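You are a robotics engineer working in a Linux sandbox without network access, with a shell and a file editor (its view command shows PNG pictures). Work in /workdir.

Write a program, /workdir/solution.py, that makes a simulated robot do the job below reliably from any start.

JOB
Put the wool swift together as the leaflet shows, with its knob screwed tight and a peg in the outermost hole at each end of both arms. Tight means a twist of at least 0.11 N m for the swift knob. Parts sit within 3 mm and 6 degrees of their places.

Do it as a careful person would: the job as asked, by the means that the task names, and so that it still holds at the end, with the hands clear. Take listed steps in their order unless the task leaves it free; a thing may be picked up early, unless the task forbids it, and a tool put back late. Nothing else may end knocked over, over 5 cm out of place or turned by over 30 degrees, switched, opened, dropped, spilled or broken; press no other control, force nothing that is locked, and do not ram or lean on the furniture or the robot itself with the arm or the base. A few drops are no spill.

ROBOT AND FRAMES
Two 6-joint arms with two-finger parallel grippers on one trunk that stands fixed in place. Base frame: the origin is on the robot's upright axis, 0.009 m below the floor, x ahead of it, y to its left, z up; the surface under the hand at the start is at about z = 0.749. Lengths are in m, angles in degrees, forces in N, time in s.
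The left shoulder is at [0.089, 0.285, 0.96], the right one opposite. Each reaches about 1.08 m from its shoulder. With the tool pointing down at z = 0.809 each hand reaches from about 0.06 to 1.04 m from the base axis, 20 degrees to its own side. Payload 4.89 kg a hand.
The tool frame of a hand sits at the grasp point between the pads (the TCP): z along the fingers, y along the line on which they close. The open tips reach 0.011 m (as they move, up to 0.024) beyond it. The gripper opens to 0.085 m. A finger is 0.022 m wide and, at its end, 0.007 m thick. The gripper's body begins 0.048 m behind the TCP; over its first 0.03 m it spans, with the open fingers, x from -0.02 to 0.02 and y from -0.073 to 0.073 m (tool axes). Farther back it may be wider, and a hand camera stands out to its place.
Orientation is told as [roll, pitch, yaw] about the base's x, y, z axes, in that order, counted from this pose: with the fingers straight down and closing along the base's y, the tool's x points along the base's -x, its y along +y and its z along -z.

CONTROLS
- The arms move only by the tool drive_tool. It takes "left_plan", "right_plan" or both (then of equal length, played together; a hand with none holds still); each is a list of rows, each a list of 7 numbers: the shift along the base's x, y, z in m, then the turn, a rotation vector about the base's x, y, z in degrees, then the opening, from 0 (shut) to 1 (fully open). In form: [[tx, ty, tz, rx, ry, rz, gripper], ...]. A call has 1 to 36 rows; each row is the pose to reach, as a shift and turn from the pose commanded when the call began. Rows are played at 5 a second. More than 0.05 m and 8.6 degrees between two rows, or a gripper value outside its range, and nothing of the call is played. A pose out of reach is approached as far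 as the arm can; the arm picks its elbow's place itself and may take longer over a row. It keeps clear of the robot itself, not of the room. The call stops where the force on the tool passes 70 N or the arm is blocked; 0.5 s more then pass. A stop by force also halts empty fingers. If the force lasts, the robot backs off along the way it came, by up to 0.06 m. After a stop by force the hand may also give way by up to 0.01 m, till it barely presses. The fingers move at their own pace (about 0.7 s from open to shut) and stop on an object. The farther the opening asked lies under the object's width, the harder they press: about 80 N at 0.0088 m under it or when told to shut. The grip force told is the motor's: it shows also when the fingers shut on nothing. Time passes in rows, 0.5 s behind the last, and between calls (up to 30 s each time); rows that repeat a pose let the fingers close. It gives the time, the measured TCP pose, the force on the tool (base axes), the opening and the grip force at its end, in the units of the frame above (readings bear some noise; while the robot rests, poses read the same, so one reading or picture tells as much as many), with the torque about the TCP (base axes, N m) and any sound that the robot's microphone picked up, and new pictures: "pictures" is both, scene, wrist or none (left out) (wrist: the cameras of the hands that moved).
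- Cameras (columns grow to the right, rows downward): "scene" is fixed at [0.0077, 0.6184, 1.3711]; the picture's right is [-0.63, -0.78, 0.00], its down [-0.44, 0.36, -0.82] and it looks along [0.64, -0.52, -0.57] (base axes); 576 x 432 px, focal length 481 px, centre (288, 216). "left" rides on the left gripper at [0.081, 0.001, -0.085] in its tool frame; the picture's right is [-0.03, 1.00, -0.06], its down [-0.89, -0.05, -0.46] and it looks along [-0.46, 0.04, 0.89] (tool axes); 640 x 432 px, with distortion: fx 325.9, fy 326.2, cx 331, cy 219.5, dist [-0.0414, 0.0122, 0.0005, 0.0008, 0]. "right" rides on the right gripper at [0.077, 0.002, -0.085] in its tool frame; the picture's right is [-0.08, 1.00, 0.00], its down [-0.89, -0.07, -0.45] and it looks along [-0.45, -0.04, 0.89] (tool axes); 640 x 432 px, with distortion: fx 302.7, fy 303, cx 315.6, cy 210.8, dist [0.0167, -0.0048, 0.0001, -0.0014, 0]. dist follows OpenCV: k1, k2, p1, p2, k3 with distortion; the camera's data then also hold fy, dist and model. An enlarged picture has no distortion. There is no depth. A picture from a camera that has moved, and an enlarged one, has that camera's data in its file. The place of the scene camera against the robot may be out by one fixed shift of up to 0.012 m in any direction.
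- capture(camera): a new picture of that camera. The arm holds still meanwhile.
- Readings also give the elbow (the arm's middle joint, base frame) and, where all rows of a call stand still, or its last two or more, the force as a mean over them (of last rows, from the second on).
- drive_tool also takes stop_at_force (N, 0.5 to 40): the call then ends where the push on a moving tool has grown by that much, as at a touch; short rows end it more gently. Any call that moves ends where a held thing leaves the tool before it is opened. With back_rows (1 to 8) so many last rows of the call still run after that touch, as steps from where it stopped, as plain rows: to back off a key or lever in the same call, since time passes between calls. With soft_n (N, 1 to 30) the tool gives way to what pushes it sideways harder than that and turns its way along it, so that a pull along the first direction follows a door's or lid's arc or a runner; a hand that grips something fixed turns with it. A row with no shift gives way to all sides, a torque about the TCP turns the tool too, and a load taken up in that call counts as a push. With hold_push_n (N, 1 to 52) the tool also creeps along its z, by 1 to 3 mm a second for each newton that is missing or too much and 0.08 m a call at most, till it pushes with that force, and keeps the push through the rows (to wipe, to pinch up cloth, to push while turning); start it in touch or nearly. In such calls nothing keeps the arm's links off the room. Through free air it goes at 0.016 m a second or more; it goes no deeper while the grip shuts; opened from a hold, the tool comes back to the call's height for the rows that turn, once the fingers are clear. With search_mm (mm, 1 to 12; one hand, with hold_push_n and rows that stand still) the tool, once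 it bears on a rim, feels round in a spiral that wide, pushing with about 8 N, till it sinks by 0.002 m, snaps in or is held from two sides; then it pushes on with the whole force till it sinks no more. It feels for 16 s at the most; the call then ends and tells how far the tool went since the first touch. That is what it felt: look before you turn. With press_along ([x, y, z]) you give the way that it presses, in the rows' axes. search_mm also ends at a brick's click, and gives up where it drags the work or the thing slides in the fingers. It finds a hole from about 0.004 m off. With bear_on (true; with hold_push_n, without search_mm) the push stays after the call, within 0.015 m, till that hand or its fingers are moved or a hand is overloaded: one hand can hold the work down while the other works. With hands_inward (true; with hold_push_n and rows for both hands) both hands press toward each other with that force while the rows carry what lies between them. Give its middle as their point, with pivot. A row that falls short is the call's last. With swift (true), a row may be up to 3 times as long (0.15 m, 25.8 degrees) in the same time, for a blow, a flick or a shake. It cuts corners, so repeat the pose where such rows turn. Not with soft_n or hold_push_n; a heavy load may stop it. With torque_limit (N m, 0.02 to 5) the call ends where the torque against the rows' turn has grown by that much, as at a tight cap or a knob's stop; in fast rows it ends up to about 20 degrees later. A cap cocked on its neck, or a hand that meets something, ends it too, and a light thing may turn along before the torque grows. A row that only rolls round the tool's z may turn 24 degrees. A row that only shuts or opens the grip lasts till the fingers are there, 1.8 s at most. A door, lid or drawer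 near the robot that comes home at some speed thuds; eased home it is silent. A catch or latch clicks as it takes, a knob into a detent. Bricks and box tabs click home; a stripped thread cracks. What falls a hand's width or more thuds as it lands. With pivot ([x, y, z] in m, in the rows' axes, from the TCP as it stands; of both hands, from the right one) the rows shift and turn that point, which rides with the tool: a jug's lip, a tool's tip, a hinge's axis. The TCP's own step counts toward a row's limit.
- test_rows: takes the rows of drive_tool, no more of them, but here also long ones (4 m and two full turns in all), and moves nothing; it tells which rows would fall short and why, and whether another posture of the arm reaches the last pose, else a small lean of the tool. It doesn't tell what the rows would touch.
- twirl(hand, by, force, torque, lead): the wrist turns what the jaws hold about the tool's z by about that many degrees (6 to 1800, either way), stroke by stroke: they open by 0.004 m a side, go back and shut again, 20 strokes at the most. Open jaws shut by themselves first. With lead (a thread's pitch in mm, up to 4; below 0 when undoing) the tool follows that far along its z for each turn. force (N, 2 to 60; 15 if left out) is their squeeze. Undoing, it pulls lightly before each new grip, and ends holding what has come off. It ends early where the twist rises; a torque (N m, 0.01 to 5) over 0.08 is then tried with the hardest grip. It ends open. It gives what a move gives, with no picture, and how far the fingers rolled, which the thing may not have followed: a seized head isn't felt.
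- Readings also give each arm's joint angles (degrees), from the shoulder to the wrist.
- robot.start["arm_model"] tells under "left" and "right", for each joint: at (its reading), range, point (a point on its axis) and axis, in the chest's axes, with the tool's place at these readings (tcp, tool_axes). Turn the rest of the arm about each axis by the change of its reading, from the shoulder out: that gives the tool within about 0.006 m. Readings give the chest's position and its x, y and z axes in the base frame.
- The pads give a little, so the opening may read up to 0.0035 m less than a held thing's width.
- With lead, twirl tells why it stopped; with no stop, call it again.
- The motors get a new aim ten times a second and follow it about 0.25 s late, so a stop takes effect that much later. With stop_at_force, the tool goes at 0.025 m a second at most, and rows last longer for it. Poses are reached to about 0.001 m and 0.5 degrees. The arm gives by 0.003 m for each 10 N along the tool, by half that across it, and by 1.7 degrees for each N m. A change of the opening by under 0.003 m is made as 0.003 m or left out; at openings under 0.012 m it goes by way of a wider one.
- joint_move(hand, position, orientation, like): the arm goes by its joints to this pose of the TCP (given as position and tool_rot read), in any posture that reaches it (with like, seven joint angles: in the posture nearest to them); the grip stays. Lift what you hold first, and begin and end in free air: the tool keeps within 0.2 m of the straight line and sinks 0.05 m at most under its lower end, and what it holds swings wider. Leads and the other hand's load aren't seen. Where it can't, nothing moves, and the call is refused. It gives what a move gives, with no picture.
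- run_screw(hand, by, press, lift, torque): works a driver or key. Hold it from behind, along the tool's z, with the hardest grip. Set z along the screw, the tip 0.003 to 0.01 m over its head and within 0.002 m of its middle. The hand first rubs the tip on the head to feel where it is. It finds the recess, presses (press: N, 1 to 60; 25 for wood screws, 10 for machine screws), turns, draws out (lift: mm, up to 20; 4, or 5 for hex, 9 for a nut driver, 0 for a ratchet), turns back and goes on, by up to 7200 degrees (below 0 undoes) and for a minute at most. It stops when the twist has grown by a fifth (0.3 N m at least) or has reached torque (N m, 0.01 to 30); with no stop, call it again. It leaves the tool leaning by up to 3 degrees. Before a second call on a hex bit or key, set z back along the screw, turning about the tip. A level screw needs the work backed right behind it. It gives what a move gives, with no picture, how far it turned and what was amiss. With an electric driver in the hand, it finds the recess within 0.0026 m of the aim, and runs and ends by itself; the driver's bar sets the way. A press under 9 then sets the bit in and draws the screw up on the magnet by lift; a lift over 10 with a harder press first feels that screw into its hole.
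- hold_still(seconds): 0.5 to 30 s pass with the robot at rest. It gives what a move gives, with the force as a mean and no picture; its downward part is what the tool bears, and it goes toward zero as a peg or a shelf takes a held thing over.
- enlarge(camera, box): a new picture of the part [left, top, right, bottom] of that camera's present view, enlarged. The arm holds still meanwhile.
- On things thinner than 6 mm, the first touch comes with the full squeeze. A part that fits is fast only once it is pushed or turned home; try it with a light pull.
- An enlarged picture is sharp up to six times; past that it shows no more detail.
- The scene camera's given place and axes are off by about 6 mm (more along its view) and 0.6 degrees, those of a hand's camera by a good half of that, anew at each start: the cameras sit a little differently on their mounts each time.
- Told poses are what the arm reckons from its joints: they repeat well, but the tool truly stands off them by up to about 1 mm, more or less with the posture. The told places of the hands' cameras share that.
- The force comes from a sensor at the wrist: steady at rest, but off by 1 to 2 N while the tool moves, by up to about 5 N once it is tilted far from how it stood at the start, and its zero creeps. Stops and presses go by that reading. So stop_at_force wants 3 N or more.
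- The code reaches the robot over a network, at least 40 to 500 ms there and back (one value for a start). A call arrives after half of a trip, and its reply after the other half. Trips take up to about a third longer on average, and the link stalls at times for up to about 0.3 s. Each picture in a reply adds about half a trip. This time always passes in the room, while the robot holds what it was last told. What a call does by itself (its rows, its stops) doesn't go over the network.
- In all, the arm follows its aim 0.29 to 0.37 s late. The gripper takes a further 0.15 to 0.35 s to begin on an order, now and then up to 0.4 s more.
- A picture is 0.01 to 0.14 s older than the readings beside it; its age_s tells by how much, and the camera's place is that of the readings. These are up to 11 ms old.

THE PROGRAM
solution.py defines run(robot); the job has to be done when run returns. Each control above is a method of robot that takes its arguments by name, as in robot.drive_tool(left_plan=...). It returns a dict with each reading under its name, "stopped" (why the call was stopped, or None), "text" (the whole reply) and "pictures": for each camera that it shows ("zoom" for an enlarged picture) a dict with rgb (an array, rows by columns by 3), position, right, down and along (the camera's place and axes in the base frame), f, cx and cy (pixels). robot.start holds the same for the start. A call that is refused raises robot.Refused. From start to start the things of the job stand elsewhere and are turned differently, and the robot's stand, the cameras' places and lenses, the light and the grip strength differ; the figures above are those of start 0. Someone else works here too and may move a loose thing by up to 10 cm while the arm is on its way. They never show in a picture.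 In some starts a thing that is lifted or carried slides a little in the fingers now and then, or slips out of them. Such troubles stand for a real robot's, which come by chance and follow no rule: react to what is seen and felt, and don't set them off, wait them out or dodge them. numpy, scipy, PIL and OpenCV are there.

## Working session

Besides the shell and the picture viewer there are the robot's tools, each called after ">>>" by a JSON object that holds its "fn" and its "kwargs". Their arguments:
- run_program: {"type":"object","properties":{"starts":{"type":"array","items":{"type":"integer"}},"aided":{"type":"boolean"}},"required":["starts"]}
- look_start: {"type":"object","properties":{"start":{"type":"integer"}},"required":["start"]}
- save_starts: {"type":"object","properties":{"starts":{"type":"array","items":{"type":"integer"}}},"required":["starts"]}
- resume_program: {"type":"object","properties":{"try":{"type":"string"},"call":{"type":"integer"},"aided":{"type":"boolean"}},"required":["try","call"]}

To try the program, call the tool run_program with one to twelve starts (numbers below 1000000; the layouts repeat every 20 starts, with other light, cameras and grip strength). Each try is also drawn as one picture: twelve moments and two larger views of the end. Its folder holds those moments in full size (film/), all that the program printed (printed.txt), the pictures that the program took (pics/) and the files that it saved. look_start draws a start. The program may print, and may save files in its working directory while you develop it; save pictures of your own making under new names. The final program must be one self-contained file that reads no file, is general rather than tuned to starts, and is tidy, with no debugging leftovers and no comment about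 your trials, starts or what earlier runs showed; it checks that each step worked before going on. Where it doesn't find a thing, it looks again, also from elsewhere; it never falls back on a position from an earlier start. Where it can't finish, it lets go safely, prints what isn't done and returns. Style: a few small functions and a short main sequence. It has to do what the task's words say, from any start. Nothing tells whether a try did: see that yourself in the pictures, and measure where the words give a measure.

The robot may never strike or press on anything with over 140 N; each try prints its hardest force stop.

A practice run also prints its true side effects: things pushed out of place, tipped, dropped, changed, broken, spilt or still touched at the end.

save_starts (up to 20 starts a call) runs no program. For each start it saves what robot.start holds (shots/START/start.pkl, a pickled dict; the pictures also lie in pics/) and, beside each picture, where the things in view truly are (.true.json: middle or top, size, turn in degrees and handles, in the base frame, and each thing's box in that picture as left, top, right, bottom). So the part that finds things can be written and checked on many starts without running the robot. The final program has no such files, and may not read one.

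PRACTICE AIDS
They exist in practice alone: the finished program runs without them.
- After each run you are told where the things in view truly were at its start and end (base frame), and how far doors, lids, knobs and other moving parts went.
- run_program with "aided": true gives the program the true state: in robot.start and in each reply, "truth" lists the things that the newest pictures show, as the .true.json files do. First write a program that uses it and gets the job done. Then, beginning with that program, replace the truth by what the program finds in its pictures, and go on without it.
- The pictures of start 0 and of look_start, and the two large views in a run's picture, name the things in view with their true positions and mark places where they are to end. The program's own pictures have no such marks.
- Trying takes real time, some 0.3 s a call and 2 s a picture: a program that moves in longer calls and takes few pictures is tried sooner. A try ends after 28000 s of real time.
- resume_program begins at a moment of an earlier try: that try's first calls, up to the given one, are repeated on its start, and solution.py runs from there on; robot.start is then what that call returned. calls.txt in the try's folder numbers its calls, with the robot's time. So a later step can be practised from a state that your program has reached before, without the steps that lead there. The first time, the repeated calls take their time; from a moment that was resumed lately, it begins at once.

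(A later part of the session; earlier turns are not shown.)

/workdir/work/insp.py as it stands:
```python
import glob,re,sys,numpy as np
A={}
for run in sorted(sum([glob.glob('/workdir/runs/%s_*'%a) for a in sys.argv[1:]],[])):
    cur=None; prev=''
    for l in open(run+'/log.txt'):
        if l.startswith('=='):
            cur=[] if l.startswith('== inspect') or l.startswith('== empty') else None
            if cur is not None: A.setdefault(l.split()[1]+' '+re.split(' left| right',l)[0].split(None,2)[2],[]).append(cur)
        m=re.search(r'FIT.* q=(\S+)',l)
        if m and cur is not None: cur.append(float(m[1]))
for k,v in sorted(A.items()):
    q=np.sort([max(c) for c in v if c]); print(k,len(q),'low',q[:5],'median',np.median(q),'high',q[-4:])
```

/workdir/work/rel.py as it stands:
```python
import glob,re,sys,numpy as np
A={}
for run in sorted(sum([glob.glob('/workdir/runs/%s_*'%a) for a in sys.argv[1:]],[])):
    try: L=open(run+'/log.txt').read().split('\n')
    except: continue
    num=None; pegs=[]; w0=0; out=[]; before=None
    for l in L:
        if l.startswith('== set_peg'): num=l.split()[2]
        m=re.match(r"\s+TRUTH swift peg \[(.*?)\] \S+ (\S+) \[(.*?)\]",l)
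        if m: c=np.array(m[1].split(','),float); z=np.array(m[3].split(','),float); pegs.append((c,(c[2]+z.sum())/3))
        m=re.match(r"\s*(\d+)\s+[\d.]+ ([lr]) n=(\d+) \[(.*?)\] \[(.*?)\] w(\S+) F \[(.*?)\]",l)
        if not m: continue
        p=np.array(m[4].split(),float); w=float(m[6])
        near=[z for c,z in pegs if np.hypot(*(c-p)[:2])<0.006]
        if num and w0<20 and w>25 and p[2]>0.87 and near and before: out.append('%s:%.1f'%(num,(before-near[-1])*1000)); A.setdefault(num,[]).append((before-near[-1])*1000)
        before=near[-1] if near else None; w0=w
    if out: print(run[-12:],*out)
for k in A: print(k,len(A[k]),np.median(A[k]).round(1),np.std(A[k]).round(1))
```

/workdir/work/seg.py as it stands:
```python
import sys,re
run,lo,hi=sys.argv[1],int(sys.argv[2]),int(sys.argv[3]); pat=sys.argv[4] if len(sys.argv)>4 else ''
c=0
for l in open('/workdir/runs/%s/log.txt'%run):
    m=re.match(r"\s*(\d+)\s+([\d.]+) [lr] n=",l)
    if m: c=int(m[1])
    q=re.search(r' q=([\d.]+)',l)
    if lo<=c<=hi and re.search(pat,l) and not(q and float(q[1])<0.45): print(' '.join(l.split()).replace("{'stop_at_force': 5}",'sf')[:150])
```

>>> {"fn": "run_program", "kwargs": {"starts": [175,176,177,178,179,180,183,184,185,186], "aided": true}}

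```text
start 175: the program ran to its end; ended at 1467 s after 749 calls; force stops 0; side effects: sw washer0 was dropped, not set down; picture: runs/069_start175/film.png
truly, at the start (base frame, m): 
truly, at the end (base frame, m): swift spindle foot middle [0.654, -0.046, 0.795], turned -145.0 degrees; swift cross foot middle [0.654, -0.046, 0.757], turned -55.0 degrees; swift spacer middle [0.655, -0.047, 0.785], turned 45.0 degrees; swift arm middle [0.654, -0.046, 0.816], turned -100.0 degrees; swift arm middle [0.654, -0.046, 0.816], turned 170.0 degrees; swift washer middle [0.654, -0.046, 0.827], turned 23.0 degrees; swift peg middle [0.688, 0.147, 0.865], turned 28.0 degrees; swift peg middle [0.848, -0.08, 0.865], turned -175.0 degrees; swift peg middle [0.46, -0.012, 0.865], turned -115.0 degrees; swift peg middle [0.621, -0.24, 0.865], turned -26.0 degrees; swift knob middle [0.654, -0.046, 0.842], turned 114.0 degrees; swift peg block middle [0.525, -0.548, 0.759], turned -126.0 degrees; washer rest middle [0.82, 0.07, 0.758], turned -91.0 degrees
(drop 3 at call 237 from r0 h35 -> r,z,tilt [(226, 17, 0), (135, 1, 0)])
Trouble: slip.
washer does not sit in its place; (drop 6 at call 408 from r0 h60 -> r,z,tilt [(1, 78, 0), (0, 57, 0)])
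Trouble: slip.
calls 749 real 1824 s cpu 83

start 176: the program ran to its end; ended at 2175 s after 1045 calls; force stops 0; side effects: sw washer1 was dropped, not set down; picture: runs/069_start176/film.png
truly, at the start (base frame, m): 
truly, at the end (base frame, m): swift spindle foot middle [0.64, -0.072, 0.794], turned 58.0 degrees; swift cross foot middle [0.64, -0.072, 0.758], turned -31.0 degrees; swift spacer middle [0.64, -0.072, 0.785], turned 144.0 degrees; swift arm middle [0.639, -0.072, 0.815], turned 65.0 degrees; swift arm middle [0.639, -0.072, 0.815], turned 154.0 degrees; swift washer middle [0.609, -0.13, 0.826], turned 58.0 degrees; swift peg middle [0.736, -0.392, 0.811], turned 24.0 degrees; swift peg middle [0.73, -0.442, 0.811], turned 165.0 degrees; swift peg middle [0.724, -0.492, 0.811], turned 148.0 degrees; swift peg middle [0.718, -0.542, 0.811], turned 51.0 degrees; swift knob middle [0.471, -0.224, 0.759], turned 91.0 degrees; swift peg block middle [0.727, -0.467, 0.76], turned -97.0 degrees; washer rest middle [0.76, 0.15, 0.759], turned -123.0 degrees; wool swift leaflet middle [0.986, -0.249, 0.872], turned -98.0 degrees
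cross foot is no longer where it w; (drop 3 at call 321 from r0 h34 -> r,z,tilt [])
Trouble: slip.
(drop 6 at call 425 from r66 h60 -> r,z,tilt [(66, 75, 0)])
Trouble: slip.
washer does not sit in its place; no washer was seen; no washer was seen; no washer was seen; no washer was seen; no washer was seen; no washer was seen; no washer was seen; no washer was seen; no washer was seen; no washer was seen; Not done:
- fit the washer
- fit the knob
- tighten the knob
- set all four pegs
calls 1045 real 2405 s cpu 412

start 177: the program ran to its end; ended at 1525 s after 850 calls; force stops 0; side effects: none; picture: runs/069_start177/film.png
truly, at the start (base frame, m): 
truly, at the end (base frame, m): swift spindle foot middle [0.66, -0.193, 0.788], turned 130.0 degrees; swift cross foot middle [0.659, -0.193, 0.75], turned 41.0 degrees; swift spacer middle [0.66, -0.193, 0.779], turned -52.0 degrees; swift arm middle [0.66, -0.192, 0.81], turned 175.0 degrees; swift arm middle [0.66, -0.193, 0.81], turned 86.0 degrees; swift washer middle [0.659, -0.193, 0.821], turned 44.0 degrees; swift peg middle [0.46, -0.176, 0.86], turned 174.0 degrees; swift peg middle [0.676, 0.007, 0.86], turned -1.0 degrees; swift peg middle [0.645, -0.392, 0.86], turned -82.0 degrees; swift peg middle [0.86, -0.208, 0.86], turned -166.0 degrees; swift knob middle [0.66, -0.193, 0.837], turned 126.0 degrees
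224 sound thud
(drop 3 at call 225 from r65 h60 -> r,z,tilt [])
Trouble: slip.
washer does not sit in its place; washer had to be drawn away from h; (drop 6 at call 459 from r0 h61 -> r,z,tilt [(0, 78, 0), (1, 57, 0)])
Trouble: slip.
calls 850 real 1840 s cpu 90

start 178: the program ran to its end; ended at 1946 s after 886 calls; force stops 0; side effects: sw washer0 on the floor; picture: runs/069_start178/film.png
truly, at the start (base frame, m): 
truly, at the end (base frame, m): swift spindle foot middle [0.548, 0.004, 0.796], turned -37.0 degrees; swift cross foot middle [0.548, 0.003, 0.758], turned -127.0 degrees; swift spacer middle [0.549, 0.003, 0.787], turned -21.0 degrees; swift arm middle [0.588, 0.27, 0.756], turned -104.0 degrees; swift arm middle [0.516, 0.301, 0.756], turned -92.0 degrees; swift washer middle [0.616, -0.142, 0.75], turned 7.0 degrees; swift peg middle [0.784, -0.211, 0.814], turned -31.0 degrees; swift peg middle [0.79, -0.264, 0.814], turned 133.0 degrees; swift peg middle [0.796, -0.317, 0.814], turned 115.0 degrees; swift peg middle [0.802, -0.371, 0.814], turned -63.0 degrees; swift knob middle [0.654, -0.218, 0.759], turned -72.0 degrees; swift peg block middle [0.793, -0.291, 0.759], turned -83.0 degrees; washer rest middle [0.832, 0.402, 0.758], turned -111.0 degrees
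242 sound thud
(drop 3 at call 243 from r42 h61 -> r,z,tilt [(548, 17, 0), (42, 21, 0)])
Trouble: slip.
washer does not sit in its place; washer had to be drawn away from h; spindle was not seen where it shou; spindle was not seen where it shou; Trouble: the washer slipped out of the fingers.
475 sound thud, thud
washer does not sit in its place; right hand met something on its wa; 618 sound thud
Trouble: the washer slipped out of the fingers.
washer does not sit in its place; 672 sound thud
Trouble: the washer slipped out of the fingers.
washer does not sit in its place; spindle was not seen where it shou; 795 sound thud
Trouble: the washer slipped out of the fingers.
washer does not sit in its place; washer had to be drawn away from h; washer had to be drawn away from h; Not done:
- fit the washer
- fit the lower arm
- fit the upper arm
- fit the washer
- fit the knob
- tighten the knob
- set all four pegs
calls 886 real 1767 s cpu 161

start 179: the program ran to its end; ended at 2024 s after 941 calls; force stops 0; side effects: sw washer1 was dropped, not set down; picture: runs/069_start179/film.png
truly, at the start (base frame, m): 
truly, at the end (base frame, m): swift spindle foot middle [0.584, -0.192, 0.785], turned 40.0 degrees; swift cross foot middle [0.584, -0.193, 0.751], turned 130.0 degrees; swift arm middle [0.583, -0.193, 0.805], turned -74.0 degrees; swift arm middle [0.583, -0.193, 0.805], turned -165.0 degrees; swift washer middle [0.648, -0.178, 0.815], turned 57.0 degrees; swift peg middle [0.716, -0.409, 0.801], turned 81.0 degrees; swift peg middle [0.741, -0.449, 0.801], turned -179.0 degrees; swift peg middle [0.766, -0.49, 0.801], turned -123.0 degrees; swift peg middle [0.791, -0.53, 0.801], turned -40.0 degrees; swift knob middle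 [0.708, -0.334, 0.752], turned -151.0 degrees; washer rest middle [0.755, 0.248, 0.751], turned -65.0 degrees; swift peg block middle [0.754, -0.47, 0.752], turned -59.0 degrees
220 sound thud
(drop 3 at call 221 from r65 h58 -> r,z,tilt [])
Trouble: slip.
washer does not sit in its place; washer had to be drawn away from h; fallen washer lies too close to sw; fallen washer lies too close to sw; fallen washer lies too close to sw; fingers did not close on washer; (drop 6 at call 624 from r66 h58 -> r,z,tilt [(66, 71, 0)])
Trouble: slip.
washer does not sit in its place; no washer was seen; no washer was seen; no washer was seen; no washer was seen; no washer was seen; Not done:
- fit the washer
- fit the knob
- tighten the knob
- set all four pegs
calls 941 real 2145 s cpu 286

start 180: the program ran to its end; ended at 1558 s after 760 calls; force stops 0; side effects: none; picture: runs/069_start180/film.png
truly, at the start (base frame, m): swift spindle foot middle [0.688, 0.1, 0.794], turned -26.0 degrees; swift cross foot middle [0.519, -0.234, 0.759], turned -66.0 degrees; swift spacer middle [0.565, 0.293, 0.765], turned -63.0 degrees; swift arm middle [0.518, 0.228, 0.757], turned -87.0 degrees; swift arm middle [0.431, 0.226, 0.757], turned -77.0 degrees; swift washer middle [0.67, 0.458, 0.767], turned 47.0 degrees; swift washer middle [0.713, 0.418, 0.767], turned -151.0 degrees; swift peg middle [0.72, -0.071, 0.81], turned 72.0 degrees; swift peg middle [0.742, -0.115, 0.81], turned 171.0 degrees; swift peg middle [0.764, -0.159, 0.81], turned 30.0 degrees; swift peg middle [0.785, -0.202, 0.81], turned -33.0 degrees; swift knob middle [0.448, -0.024, 0.76], turned -113.0 degrees; washer rest middle [0.691, 0.438, 0.759], turned -43.0 degrees; swift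 peg block middle [0.753, -0.137, 0.76], turned -64.0 degrees
truly, at the end (base frame, m): swift spindle foot middle [0.586, -0.217, 0.794], turned -67.0 degrees; swift cross foot middle [0.586, -0.217, 0.759], turned -157.0 degrees; swift spacer middle [0.587, -0.217, 0.785], turned -116.0 degrees; swift arm middle [0.586, -0.217, 0.814], turned 158.0 degrees; swift arm middle [0.586, -0.217, 0.814], turned -112.0 degrees; swift washer middle [0.587, -0.217, 0.824], turned -2.0 degrees; swift peg middle [0.516, -0.39, 0.861], turned 84.0 degrees; swift peg middle [0.759, -0.286, 0.861], turned -87.0 degrees; swift peg middle [0.657, -0.045, 0.861], turned 41.0 degrees; swift peg middle [0.414, -0.148, 0.861], turned 8.0 degrees; swift knob middle [0.586, -0.217, 0.839], turned 86.0 degrees; washer rest middle [0.691, 0.438, 0.759], turned -43.0 degrees; swift peg block middle [0.753, -0.137, 0.76], turned -64.0 degrees
194 sound thud
(drop 3 at call 195 from r66 h58 -> r,z,tilt [(59, 0, 0)])
Trouble: slip.
washer does not sit in its place; washer had to be drawn away from h; (drop 6 at call 420 from r0 h58 -> r,z,tilt [(2, 73, 0), (2, 52, 0)])
Trouble: slip.
calls 760 real 1854 s cpu 86

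start 183: the program ran to its end; ended at 1208 s after 730 calls; force stops 0; side effects: none; picture: runs/069_start183/film.png
truly, at the start (base frame, m): 
truly, at the end (base frame, m): swift spindle foot middle [0.608, -0.199, 0.79], turned 80.0 degrees; swift cross foot middle [0.608, -0.199, 0.754], turned 170.0 degrees; swift spacer middle [0.608, -0.2, 0.781], turned 149.0 degrees; swift arm middle [0.608, -0.199, 0.811], turned 125.0 degrees; swift arm middle [0.608, -0.199, 0.811], turned -144.0 degrees; swift washer middle [0.701, -0.166, 0.746], turned -180.0 degrees; swift peg middle [0.82, -0.184, 0.806], turned 66.0 degrees; swift peg middle [0.815, -0.234, 0.806], turned 100.0 degrees; swift peg middle [0.81, -0.284, 0.806], turned 90.0 degrees; swift peg middle [0.806, -0.334, 0.806], turned -138.0 degrees; swift knob middle [0.787, 0.217, 0.755], turned -9.0 degrees; swift peg block middle [0.813, -0.259, 0.755], turned -95.0 degrees; washer rest middle [0.716, 0.362, 0.754], turned -101.0 degrees
(drop 3 at call 210 from r0 h34 -> r,z,tilt [])
Trouble: slip.
(drop 6 at call 316 from r73 h61 -> r,z,tilt [(108, 0, 0)])
Trouble: slip.
washer does not sit in its place; washer had to be drawn away from h; washer is no longer where it was; right hand met something on its wa; right hand met something on its wa; right hand met something on its wa; right hand met something on its wa; right hand met something on its wa; right hand met something on its wa; right hand met something on its wa; right hand met something on its wa; right hand met something on its wa; Not done:
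- fit the washer
- fit the knob
- tighten the knob
- set all four pegs
calls 730 real 1213 s cpu 94

start 184: the program ran to its end; ended at 1388 s after 702 calls; force stops 0; side effects: sw washer1 was dropped, not set down; picture: runs/069_start184/film.png
truly, at the start (base frame, m): 
truly, at the end (base frame, m): 
121 sound thud
upper arm slipped out of fingers; (drop 3 at call 295 from r0 h61 -> r,z,tilt [(464, 16, 0), (0, 55, 0)])
Trouble: slip.
left hand met something on its way; left hand met something on its way; left hand met something on its way; left hand met something on its way; left hand met something on its way; left hand met something on its way; left hand met something on its way; left hand met something on its way; left hand met something on its way; left hand met something on its way; left hand met something on its way; Not done:
- fit the lower arm
- fit the upper arm
- fit the washer
- fit the knob
- tighten the knob
- set all four pegs
calls 702 real 1182 s cpu 104

start 185: the program ran to its end; ended at 1348 s after 694 calls; force stops 0; side effects: none; picture: runs/069_start185/film.png
truly, at the start (base frame, m): 
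truly, at the end (base frame, m): swift spindle foot middle [0.601, -0.119, 0.777], turned -176.0 degrees; swift cross foot middle [0.601, -0.119, 0.744], turned 95.0 degrees; swift spacer middle [0.602, -0.119, 0.769], turned 128.0 degrees; swift arm middle [0.602, -0.119, 0.797], turned -130.0 degrees; swift arm middle [0.602, -0.119, 0.797], turned -40.0 degrees; swift washer middle [0.602, -0.119, 0.806], turned 147.0 degrees; swift peg middle [0.716, 0.017, 0.841], turned -116.0 degrees; swift peg middle [0.737, -0.233, 0.841], turned 16.0 degrees; swift peg middle [0.467, -0.005, 0.841], turned -160.0 degrees; swift peg middle [0.488, -0.254, 0.841], turned 178.0 degrees; swift knob middle [0.601, -0.119, 0.82], turned -90.0 degrees; washer rest middle [0.853, 0.154, 0.744], turned -97.0 degrees; swift peg block middle [0.817, -0.374, 0.745], turned -97.0 degrees
(drop 3 at call 210 from r0 h34 -> r,z,tilt [])
Trouble: slip.
314 sound thud
Trouble: the washer slipped out of the fingers.
washer does not sit in its place; (drop 6 at call 371 from r0 h34 -> r,z,tilt [(1, 70, 0)])
Trouble: slip.
calls 694 real 1606 s cpu 73

start 186: the program ran to its end; ended at 1854 s after 978 calls; force stops 0; side effects: sw washer0 was dropped, not set down; picture: runs/069_start186/film.png
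truly, at the start (base frame, m): 
truly, at the end (base frame, m): swift spindle foot middle [0.634, -0.023, 0.79], turned -129.0 degrees; swift cross foot middle [0.634, -0.023, 0.753], turned 141.0 degrees; swift spacer middle [0.635, -0.023, 0.781], turned 71.0 degrees; swift arm middle [0.633, -0.024, 0.811], turned 90.0 degrees; swift arm middle [0.633, -0.024, 0.811], turned 179.0 degrees; swift washer middle [0.177, -0.087, 0.049], turned -79.0 degrees; swift peg middle [0.871, -0.068, 0.807], turned -106.0 degrees; swift peg middle [0.878, -0.118, 0.807], turned 161.0 degrees; swift peg middle [0.885, -0.168, 0.807], turned 87.0 degrees; swift peg middle [0.891, -0.219, 0.807], turned 66.0 degrees; swift knob middle [0.752, -0.176, 0.754], turned 172.0 degrees
arm end was not seen where it shou; (drop 3 at call 306 from r0 h60 -> r,z,tilt [(1, 55, 0), (493, 16, 0)])
Trouble: slip.
409 sound thud, thud
(drop 6 at call 410 from r66 h60 -> r,z,tilt [(461, -697, 0)])
Trouble: slip.
washer does not sit in its place; no washer was seen; no washer was seen; no washer was seen; no washer was seen; no washer was seen; no washer was seen; no washer was seen; no washer was seen; no washer was seen; no washer was seen; Not done:
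- fit the washer
- fit the knob
- tighten the knob
- set all four pegs
calls 978 real 2518 s cpu 406
```

```bash
cd /workdir && python work/insp.py 069 | grep empty; python work/rel.py 069 | head -5; python work/seg.py 069_start184 303 330 | grep -v "TRUTH\|MAP" | cut -c1-140 | head -50
```

```text
empty cross foot1 10 low [0.13 0.14 0.15 0.16 0.17] median 0.17 high [0.17 0.17 0.19 0.21]
empty knob7 4 low [0.11 0.14 0.15 0.18] median 0.14500000000000002 high [0.11 0.14 0.15 0.18]
empty lower arm4 9 low [0.16 0.17 0.18 0.19 0.2 ] median 0.2 high [0.2  0.21 0.22 0.25]
empty spacer2 10 low [0.03 0.06 0.07 0.07 0.08] median 0.08 high [0.09 0.1  0.11 0.11]
empty upper arm5 8 low [0.17 0.18 0.18 0.19 0.2 ] median 0.195 high [0.2  0.2  0.2  0.22]
empty washer3 10 low [0.19 0.2  0.2  0.21 0.22] median 0.225 high [0.23 0.24 0.24 0.24]
empty washer6 8 low [0.18 0.2  0.21 0.21 0.23] median 0.22 high [0.23 0.23 0.24 0.27]
069_start175 0:0.0 1:-2.0 2:0.0 3:-0.3 4:-1.7
069_start177 0:0.0 1:0.3 2:0.0 3:0.7 4:0.7
069_start180 0:0.0 1:-0.7 2:0.3 3:-0.3 4:0.7
069_start185 0:0.7 1:0.3 2:1.3 3:0.3 4:1.0
0 4 0.0 0.3
303 632.8 l n=4 [0.6255 0.0109 0.8985] [0.0, 0.2, -14.5] w49.3 F [ 1. 0.6 -0.4] Tz 0.01
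305 636.0 l n=7 [ 0.636 -0.063 0.8988] [0.2, -0.3, 30.6] w49.3 F [ 1.4 1.4 -1.3] Tz 0.0
307 638.4 l n=4 [0.583 0.0272 0.8982] [-0.3, 0.0, 30.1] w49.3 F [ 1.7 0.3 -0.6] Tz 0.01
== add_part call 308
== locate lower arm lower arm call 308
309 643.9 l n=18 [0.4622 0.35 0.8989] [0.1, -0.2, -90.6] w49.3 F [ 1.6 0.9 -0.5] Tz -0.01
311 646.3 l n=5 [0.6022 0.3474 0.8985] [-0.1, 0.3, -91.1] w49.3 F [ 1.1 0.9 -0.6] Tz 0.0
FIT 87 lower arm n=2 q=0.79 [0.532 0.3587 0.75 ] d [-0.3 -0. -0.3] r [0. 0. 0.] yaw 89.1 s 1.017
FIT 88 upper arm n=2 q=0.55 [0.5321 0.3613 0.7501] d [ 2.3 -0. -0.3] r [0. 0. 0.] yaw 89.1 s 1.017
== fetch lower arm lower arm call 312
313 648.9 l n=3 [0.5312 0.3152 0.8985] [0.1, -0.2, -91.0] w49.3 F [ 0.7 0.7 -0.5] Tz 0.0
314 654.7 l n=24 [0.5314 0.315 0.786 ] [-0.2, 0.2, -90.5] w49.3 F [ 0.6 0.9 -0.6] Tz 0.02 sf
FIT 89 lower arm n=1 q=0.72 [0.5318 0.3589 0.75 ] d [-0.3 -0.2 0. ] r [ 0. 0. -0.] yaw -90.9 s 1.017
316 657.4 l n=6 [0.5317 0.3151 0.7661] [0.2, 0.0, -91.0] w49.3 F [1.8 0.6 1.7] Tz 0.01 sf stopped in row 6 (left hand): the force on the too
!! TROUBLE in fetch the left hand met something on its way down
!! TROUBLE in add_part the left hand met something on its way down
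== let_go call 316
317 659.2 l n=4 [0.5317 0.315 0.7662] [0.4, 0.0, -91.0] w49.3 F [1. 0.6 0.4] Tz 0.0
318 661.0 r n=4 [ 0.4203 -0.6002 1.0803] [-0.2, -0.1, 0.0] w61.2 F [0.7 0. 0.4] Tz -0.01
== survey -0.04 call 318
319 664.4 l n=12 [0.5314 0.3152 1.0299] [0.4, 0.0, -91.0] w49.3 F [ 1. 0.2 -1.1] Tz -0.01
320 668.3 l n=14 [0.4202 0.6001 1.0803] [-0.2, -0.1, 0.0] w49.3 F [ 1.7 1. -0.6] Tz 0.0
321 670.7 l n=7 [0.4603 0.41 1.1401] [0.2, 6.1, 0.0] w49.3 F [ 1. 1.7 -0.7] Tz 0.03
323 674.1 l n=9 [0.4595 0.1093 1.1401] [0.1, 5.9, 0.0] w49.3 F [ 1.1 1.7 -1. ] Tz 0.02
325 676.9 l n=6 [0.6201 0.1107 1.1393] [-0.1, 0.0, 0.0] w49.3 F [ 1.3 0.7 -0.3] Tz -0.01
327 679.4 l n=5 [0.76 0.11 1.1401] [0.0, -13.8, -0.1] w49.3 F [ 1.8 0.6 -0.1] Tz -0.02
329 682.7 l n=9 [0.7598 0.4097 1.1406] [-0.1, -13.8, -0.1] w49.3 F [ 1.6 0. -0.6] Tz 0.01
```

View /workdir/runs/069_start184/film.png

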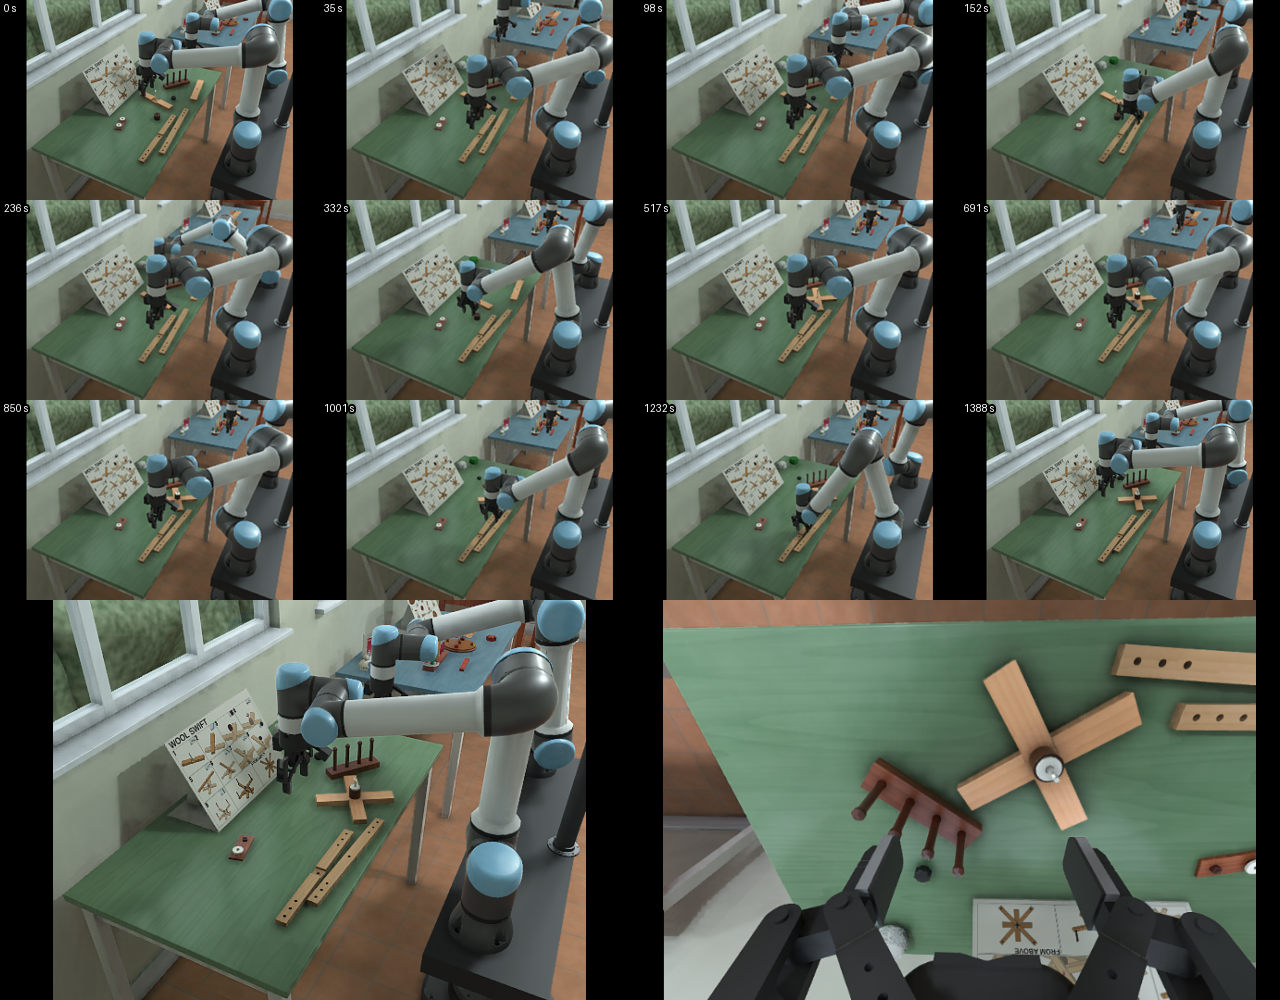

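```bash
cd /workdir && for s in 176 179; do echo $s; awk '/DROP/{n++} n==2' runs/069_start$s/log.txt | grep "MAP washer\|TRUTH swift washer.*0.8[12][0-9]\] " | cut -c1-70 | head -9; done; python work/seg.py 069_start183 362 420 | grep -v "TRUTH swift [^w]\|TRUTH wa\|TRUTH wo\|MAP [^w]\| 1\.[01][0-9]* *\]" | cut -c1-130 | head -40
```

```text
176
  MAP washer [ 0.6691 -0.126   0.7528] yaw -2
  MAP washer [ 0.669  -0.14    0.7528] yaw 4
      TRUTH swift washer [0.656, -0.134, 0.826] 100.0 0 [0.823, 0.828]
      TRUTH swift washer [0.686, -0.117, 0.826] 132.0 0 [0.823, 0.828]
      TRUTH swift washer [0.688, -0.114, 0.826] 135.0 0 [0.823, 0.828]
  MAP washer [ 0.709  -0.106   0.7528] yaw -4
      TRUTH swift washer [0.688, -0.115, 0.826] 135.0 0 [0.823, 0.828]
      TRUTH swift washer [0.677, -0.126, 0.826] 120.0 0 [0.823, 0.828]
      TRUTH swift washer [0.675, -0.128, 0.826] 118.0 0 [0.823, 0.828]
179
  MAP washer [ 0.665  -0.186   0.7464] yaw -4
      TRUTH swift washer [0.649, -0.181, 0.815] 54.0 0 [0.813, 0.817]
      TRUTH swift washer [0.645, -0.219, 0.815] 21.0 0 [0.813, 0.817]
      TRUTH swift washer [0.642, -0.223, 0.815] 16.0 0 [0.812, 0.817]
  MAP washer [ 0.657  -0.228   0.7464] yaw 4
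      TRUTH swift washer [0.642, -0.224, 0.815] 15.0 0 [0.812, 0.817]
      TRUTH swift washer [0.63, -0.239, 0.815] -1.0 0 [0.812, 0.817]
      TRUTH swift washer [0.629, -0.241, 0.815] -3.0 0 [0.812, 0.817]
      TRUTH swift washer [0.629, -0.241, 0.815] -4.0 0 [0.812, 0.817]
362 606.6 r n=8 [ 0.6668 -0.0933 0.7754] [0.2, -35.3, -90.0] w0.0 F [-0.3 0.5 1. ] Tz 0.02 sf stopped in row 6 (right hand): the f
TRUTH swift washer [0.687, -0.072, 0.746] -178.0 0 [0.744, 0.749]
363 609.4 r n=10 [ 0.6883 -0.058 0.7754] [0.3, -35.3, -90.1] w0.0 F [-0.7 -0.3 4.4] Tz 0.07 {'hold_push_n': 5, 'press_along': [0, 
!! TROUBLE in fetch the washer had to be drawn away from the hub
!! TROUBLE in add_part the washer had to be drawn away from the hub
== let_go call 363
365 612.4 r n=4 [ 0.6883 -0.058 0.7754] [0.3, -35.3, -90.1] w0.0 F [-0.9 -0.1 4.4] Tz 0.1
== survey -0.04 call 365
MAP washer [ 0.685 -0.074 0.7493] yaw -0
== add_part call 393
== locate washer washer call 393
394 658.4 r n=15 [ 0.6455 -0.1302 0.9056] [0.2, 0.1, -45.2] w0.0 F [-1.2 -0.6 0.8] Tz 0.02
396 660.2 r n=5 [ 0.7413 -0.0353 0.906 ] [0.1, 0.1, -45.2] w0.0 F [-0.9 -0.2 0.9] Tz 0.01
FIT 99 washer n=2 q=0.94 [ 0.6879 -0.0716 0.7497] d [2.9 2.4 0.4] r [0. 0. 0.] yaw 0.0 s 0.995
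== fetch washer washer call 397
398 662.2 r n=3 [ 0.6878 -0.0717 0.9053] [0.0, -0.2, -45.2] w48.4 F [-0.4 0. 0.6] Tz 0.01
TRUTH swift washer [0.701, -0.166, 0.746] -180.0 0 [0.744, 0.749]
399 667.9 r n=25 [ 0.6884 -0.0715 0.7859] [0.0, -0.2, -45.2] w48.4 F [-0.9 -0.3 1. ] Tz 0.02 sf
!! TROUBLE in fetch the washer is no longer where it was
!! TROUBLE in add_part the washer is no longer where it was
== let_go call 400
402 671.2 r n=4 [ 0.6884 -0.0715 0.7859] [0.0, -0.2, -45.2] w48.4 F [-0.8 0. 0.8] Tz 0.02
== survey 0.02 call 402
```

```bash
cd /workdir && ls src work | head -100 && wc -l src/*.py && cat final.sh build.sh work/build3.sh && cat work/ed.py
```

```text
src:
a_head.py
b_shapes.py
c_fit.py
d_map.py
e_hand.py
f_bench.py
g_handling.py
g_zfallen.py
h_job.py
z_debug.py

work:
body1.py
body2.py
brief.py
build3.sh
busy.py
cache.py
clut.py
col.pkl
col.py
col2.py
col3.py
col4.py
col5.py
col6.py
col7.py
col8.py
collect.py
d2.py
d3.py
d4.py
d5.py
dev.py
drift.py
drift2.py
drift3.py
drop2.py
drop3.py
drop_hook.py
e30.py
e31.py
e51.py
e52.py
e53.py
ed.py
endsheet.py
enters.py
exp_cw.py
exp_drop.py
exp_head.py
flip_hook.py
ins.py
insp.py
jolt_head.py
layouts.pkl
leaf.py
lf.png
lib0.py
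m0.pkl
map.py
maps
miss.py
mk.sh
mos.png
mos.py
names.py
o.png
o1.png
outl.py
outl2.py
p1.py
pegs.py
pegs2.py
pegs3.py
pegs4.py
pegs5.py
pics.py
qs.py
qstats.py
raise.py
rel.py
resume.py
resume_head.py
sc0.png
sc12.png
sc18.png
sc6.png
seg.py
sheet.py
show.py
slips.py
src_018
src_033
src_036
src_040
src_047
src_048
src_050
   89 src/a_head.py
  145 src/b_shapes.py
  134 src/c_fit.py
  133 src/d_map.py
  197 src/e_hand.py
  258 src/f_bench.py
  257 src/g_handling.py
  171 src/g_zfallen.py
  223 src/h_job.py
   70 src/z_debug.py
 1677 total
cd /workdir; python - <<'P'
import glob
parts=[open(f).read().strip('\n') for f in sorted(glob.glob('src/[a-y]_*.py'))]
open('solution.py','w').write('\n\n\n'.join(parts)+'\n')
P
python -c "import solution"; wc -l solution.py; awk 'length>120' solution.py | wc -l
cd /workdir; cat src/[a-y]_*.py src/z_debug.py > solution.py; python -c "import ast;ast.parse(open('solution.py').read())"; wc -l solution.py
cd /workdir; sh build.sh; sed -i 's/print(f"Trouble: {trouble}.")/print(str(trouble).replace("the ","")[:34],end="; ")/' solution.py; cat work/drop3.py >> solution.py
def sub(p,*pairs):
    p='/workdir/src/'+p; s=open(p).read()
    for a,b in pairs:
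        if isinstance(a,tuple):
            i=s.index(a[0]); j=s.index(a[1],i) if a[1] else len(s); s=s[:i]+b+s[j:]
        else:
            assert s.count(a)==1,(p,a,s.count(a)); s=s.replace(a,b)
    open(p,'w').write(s)
```

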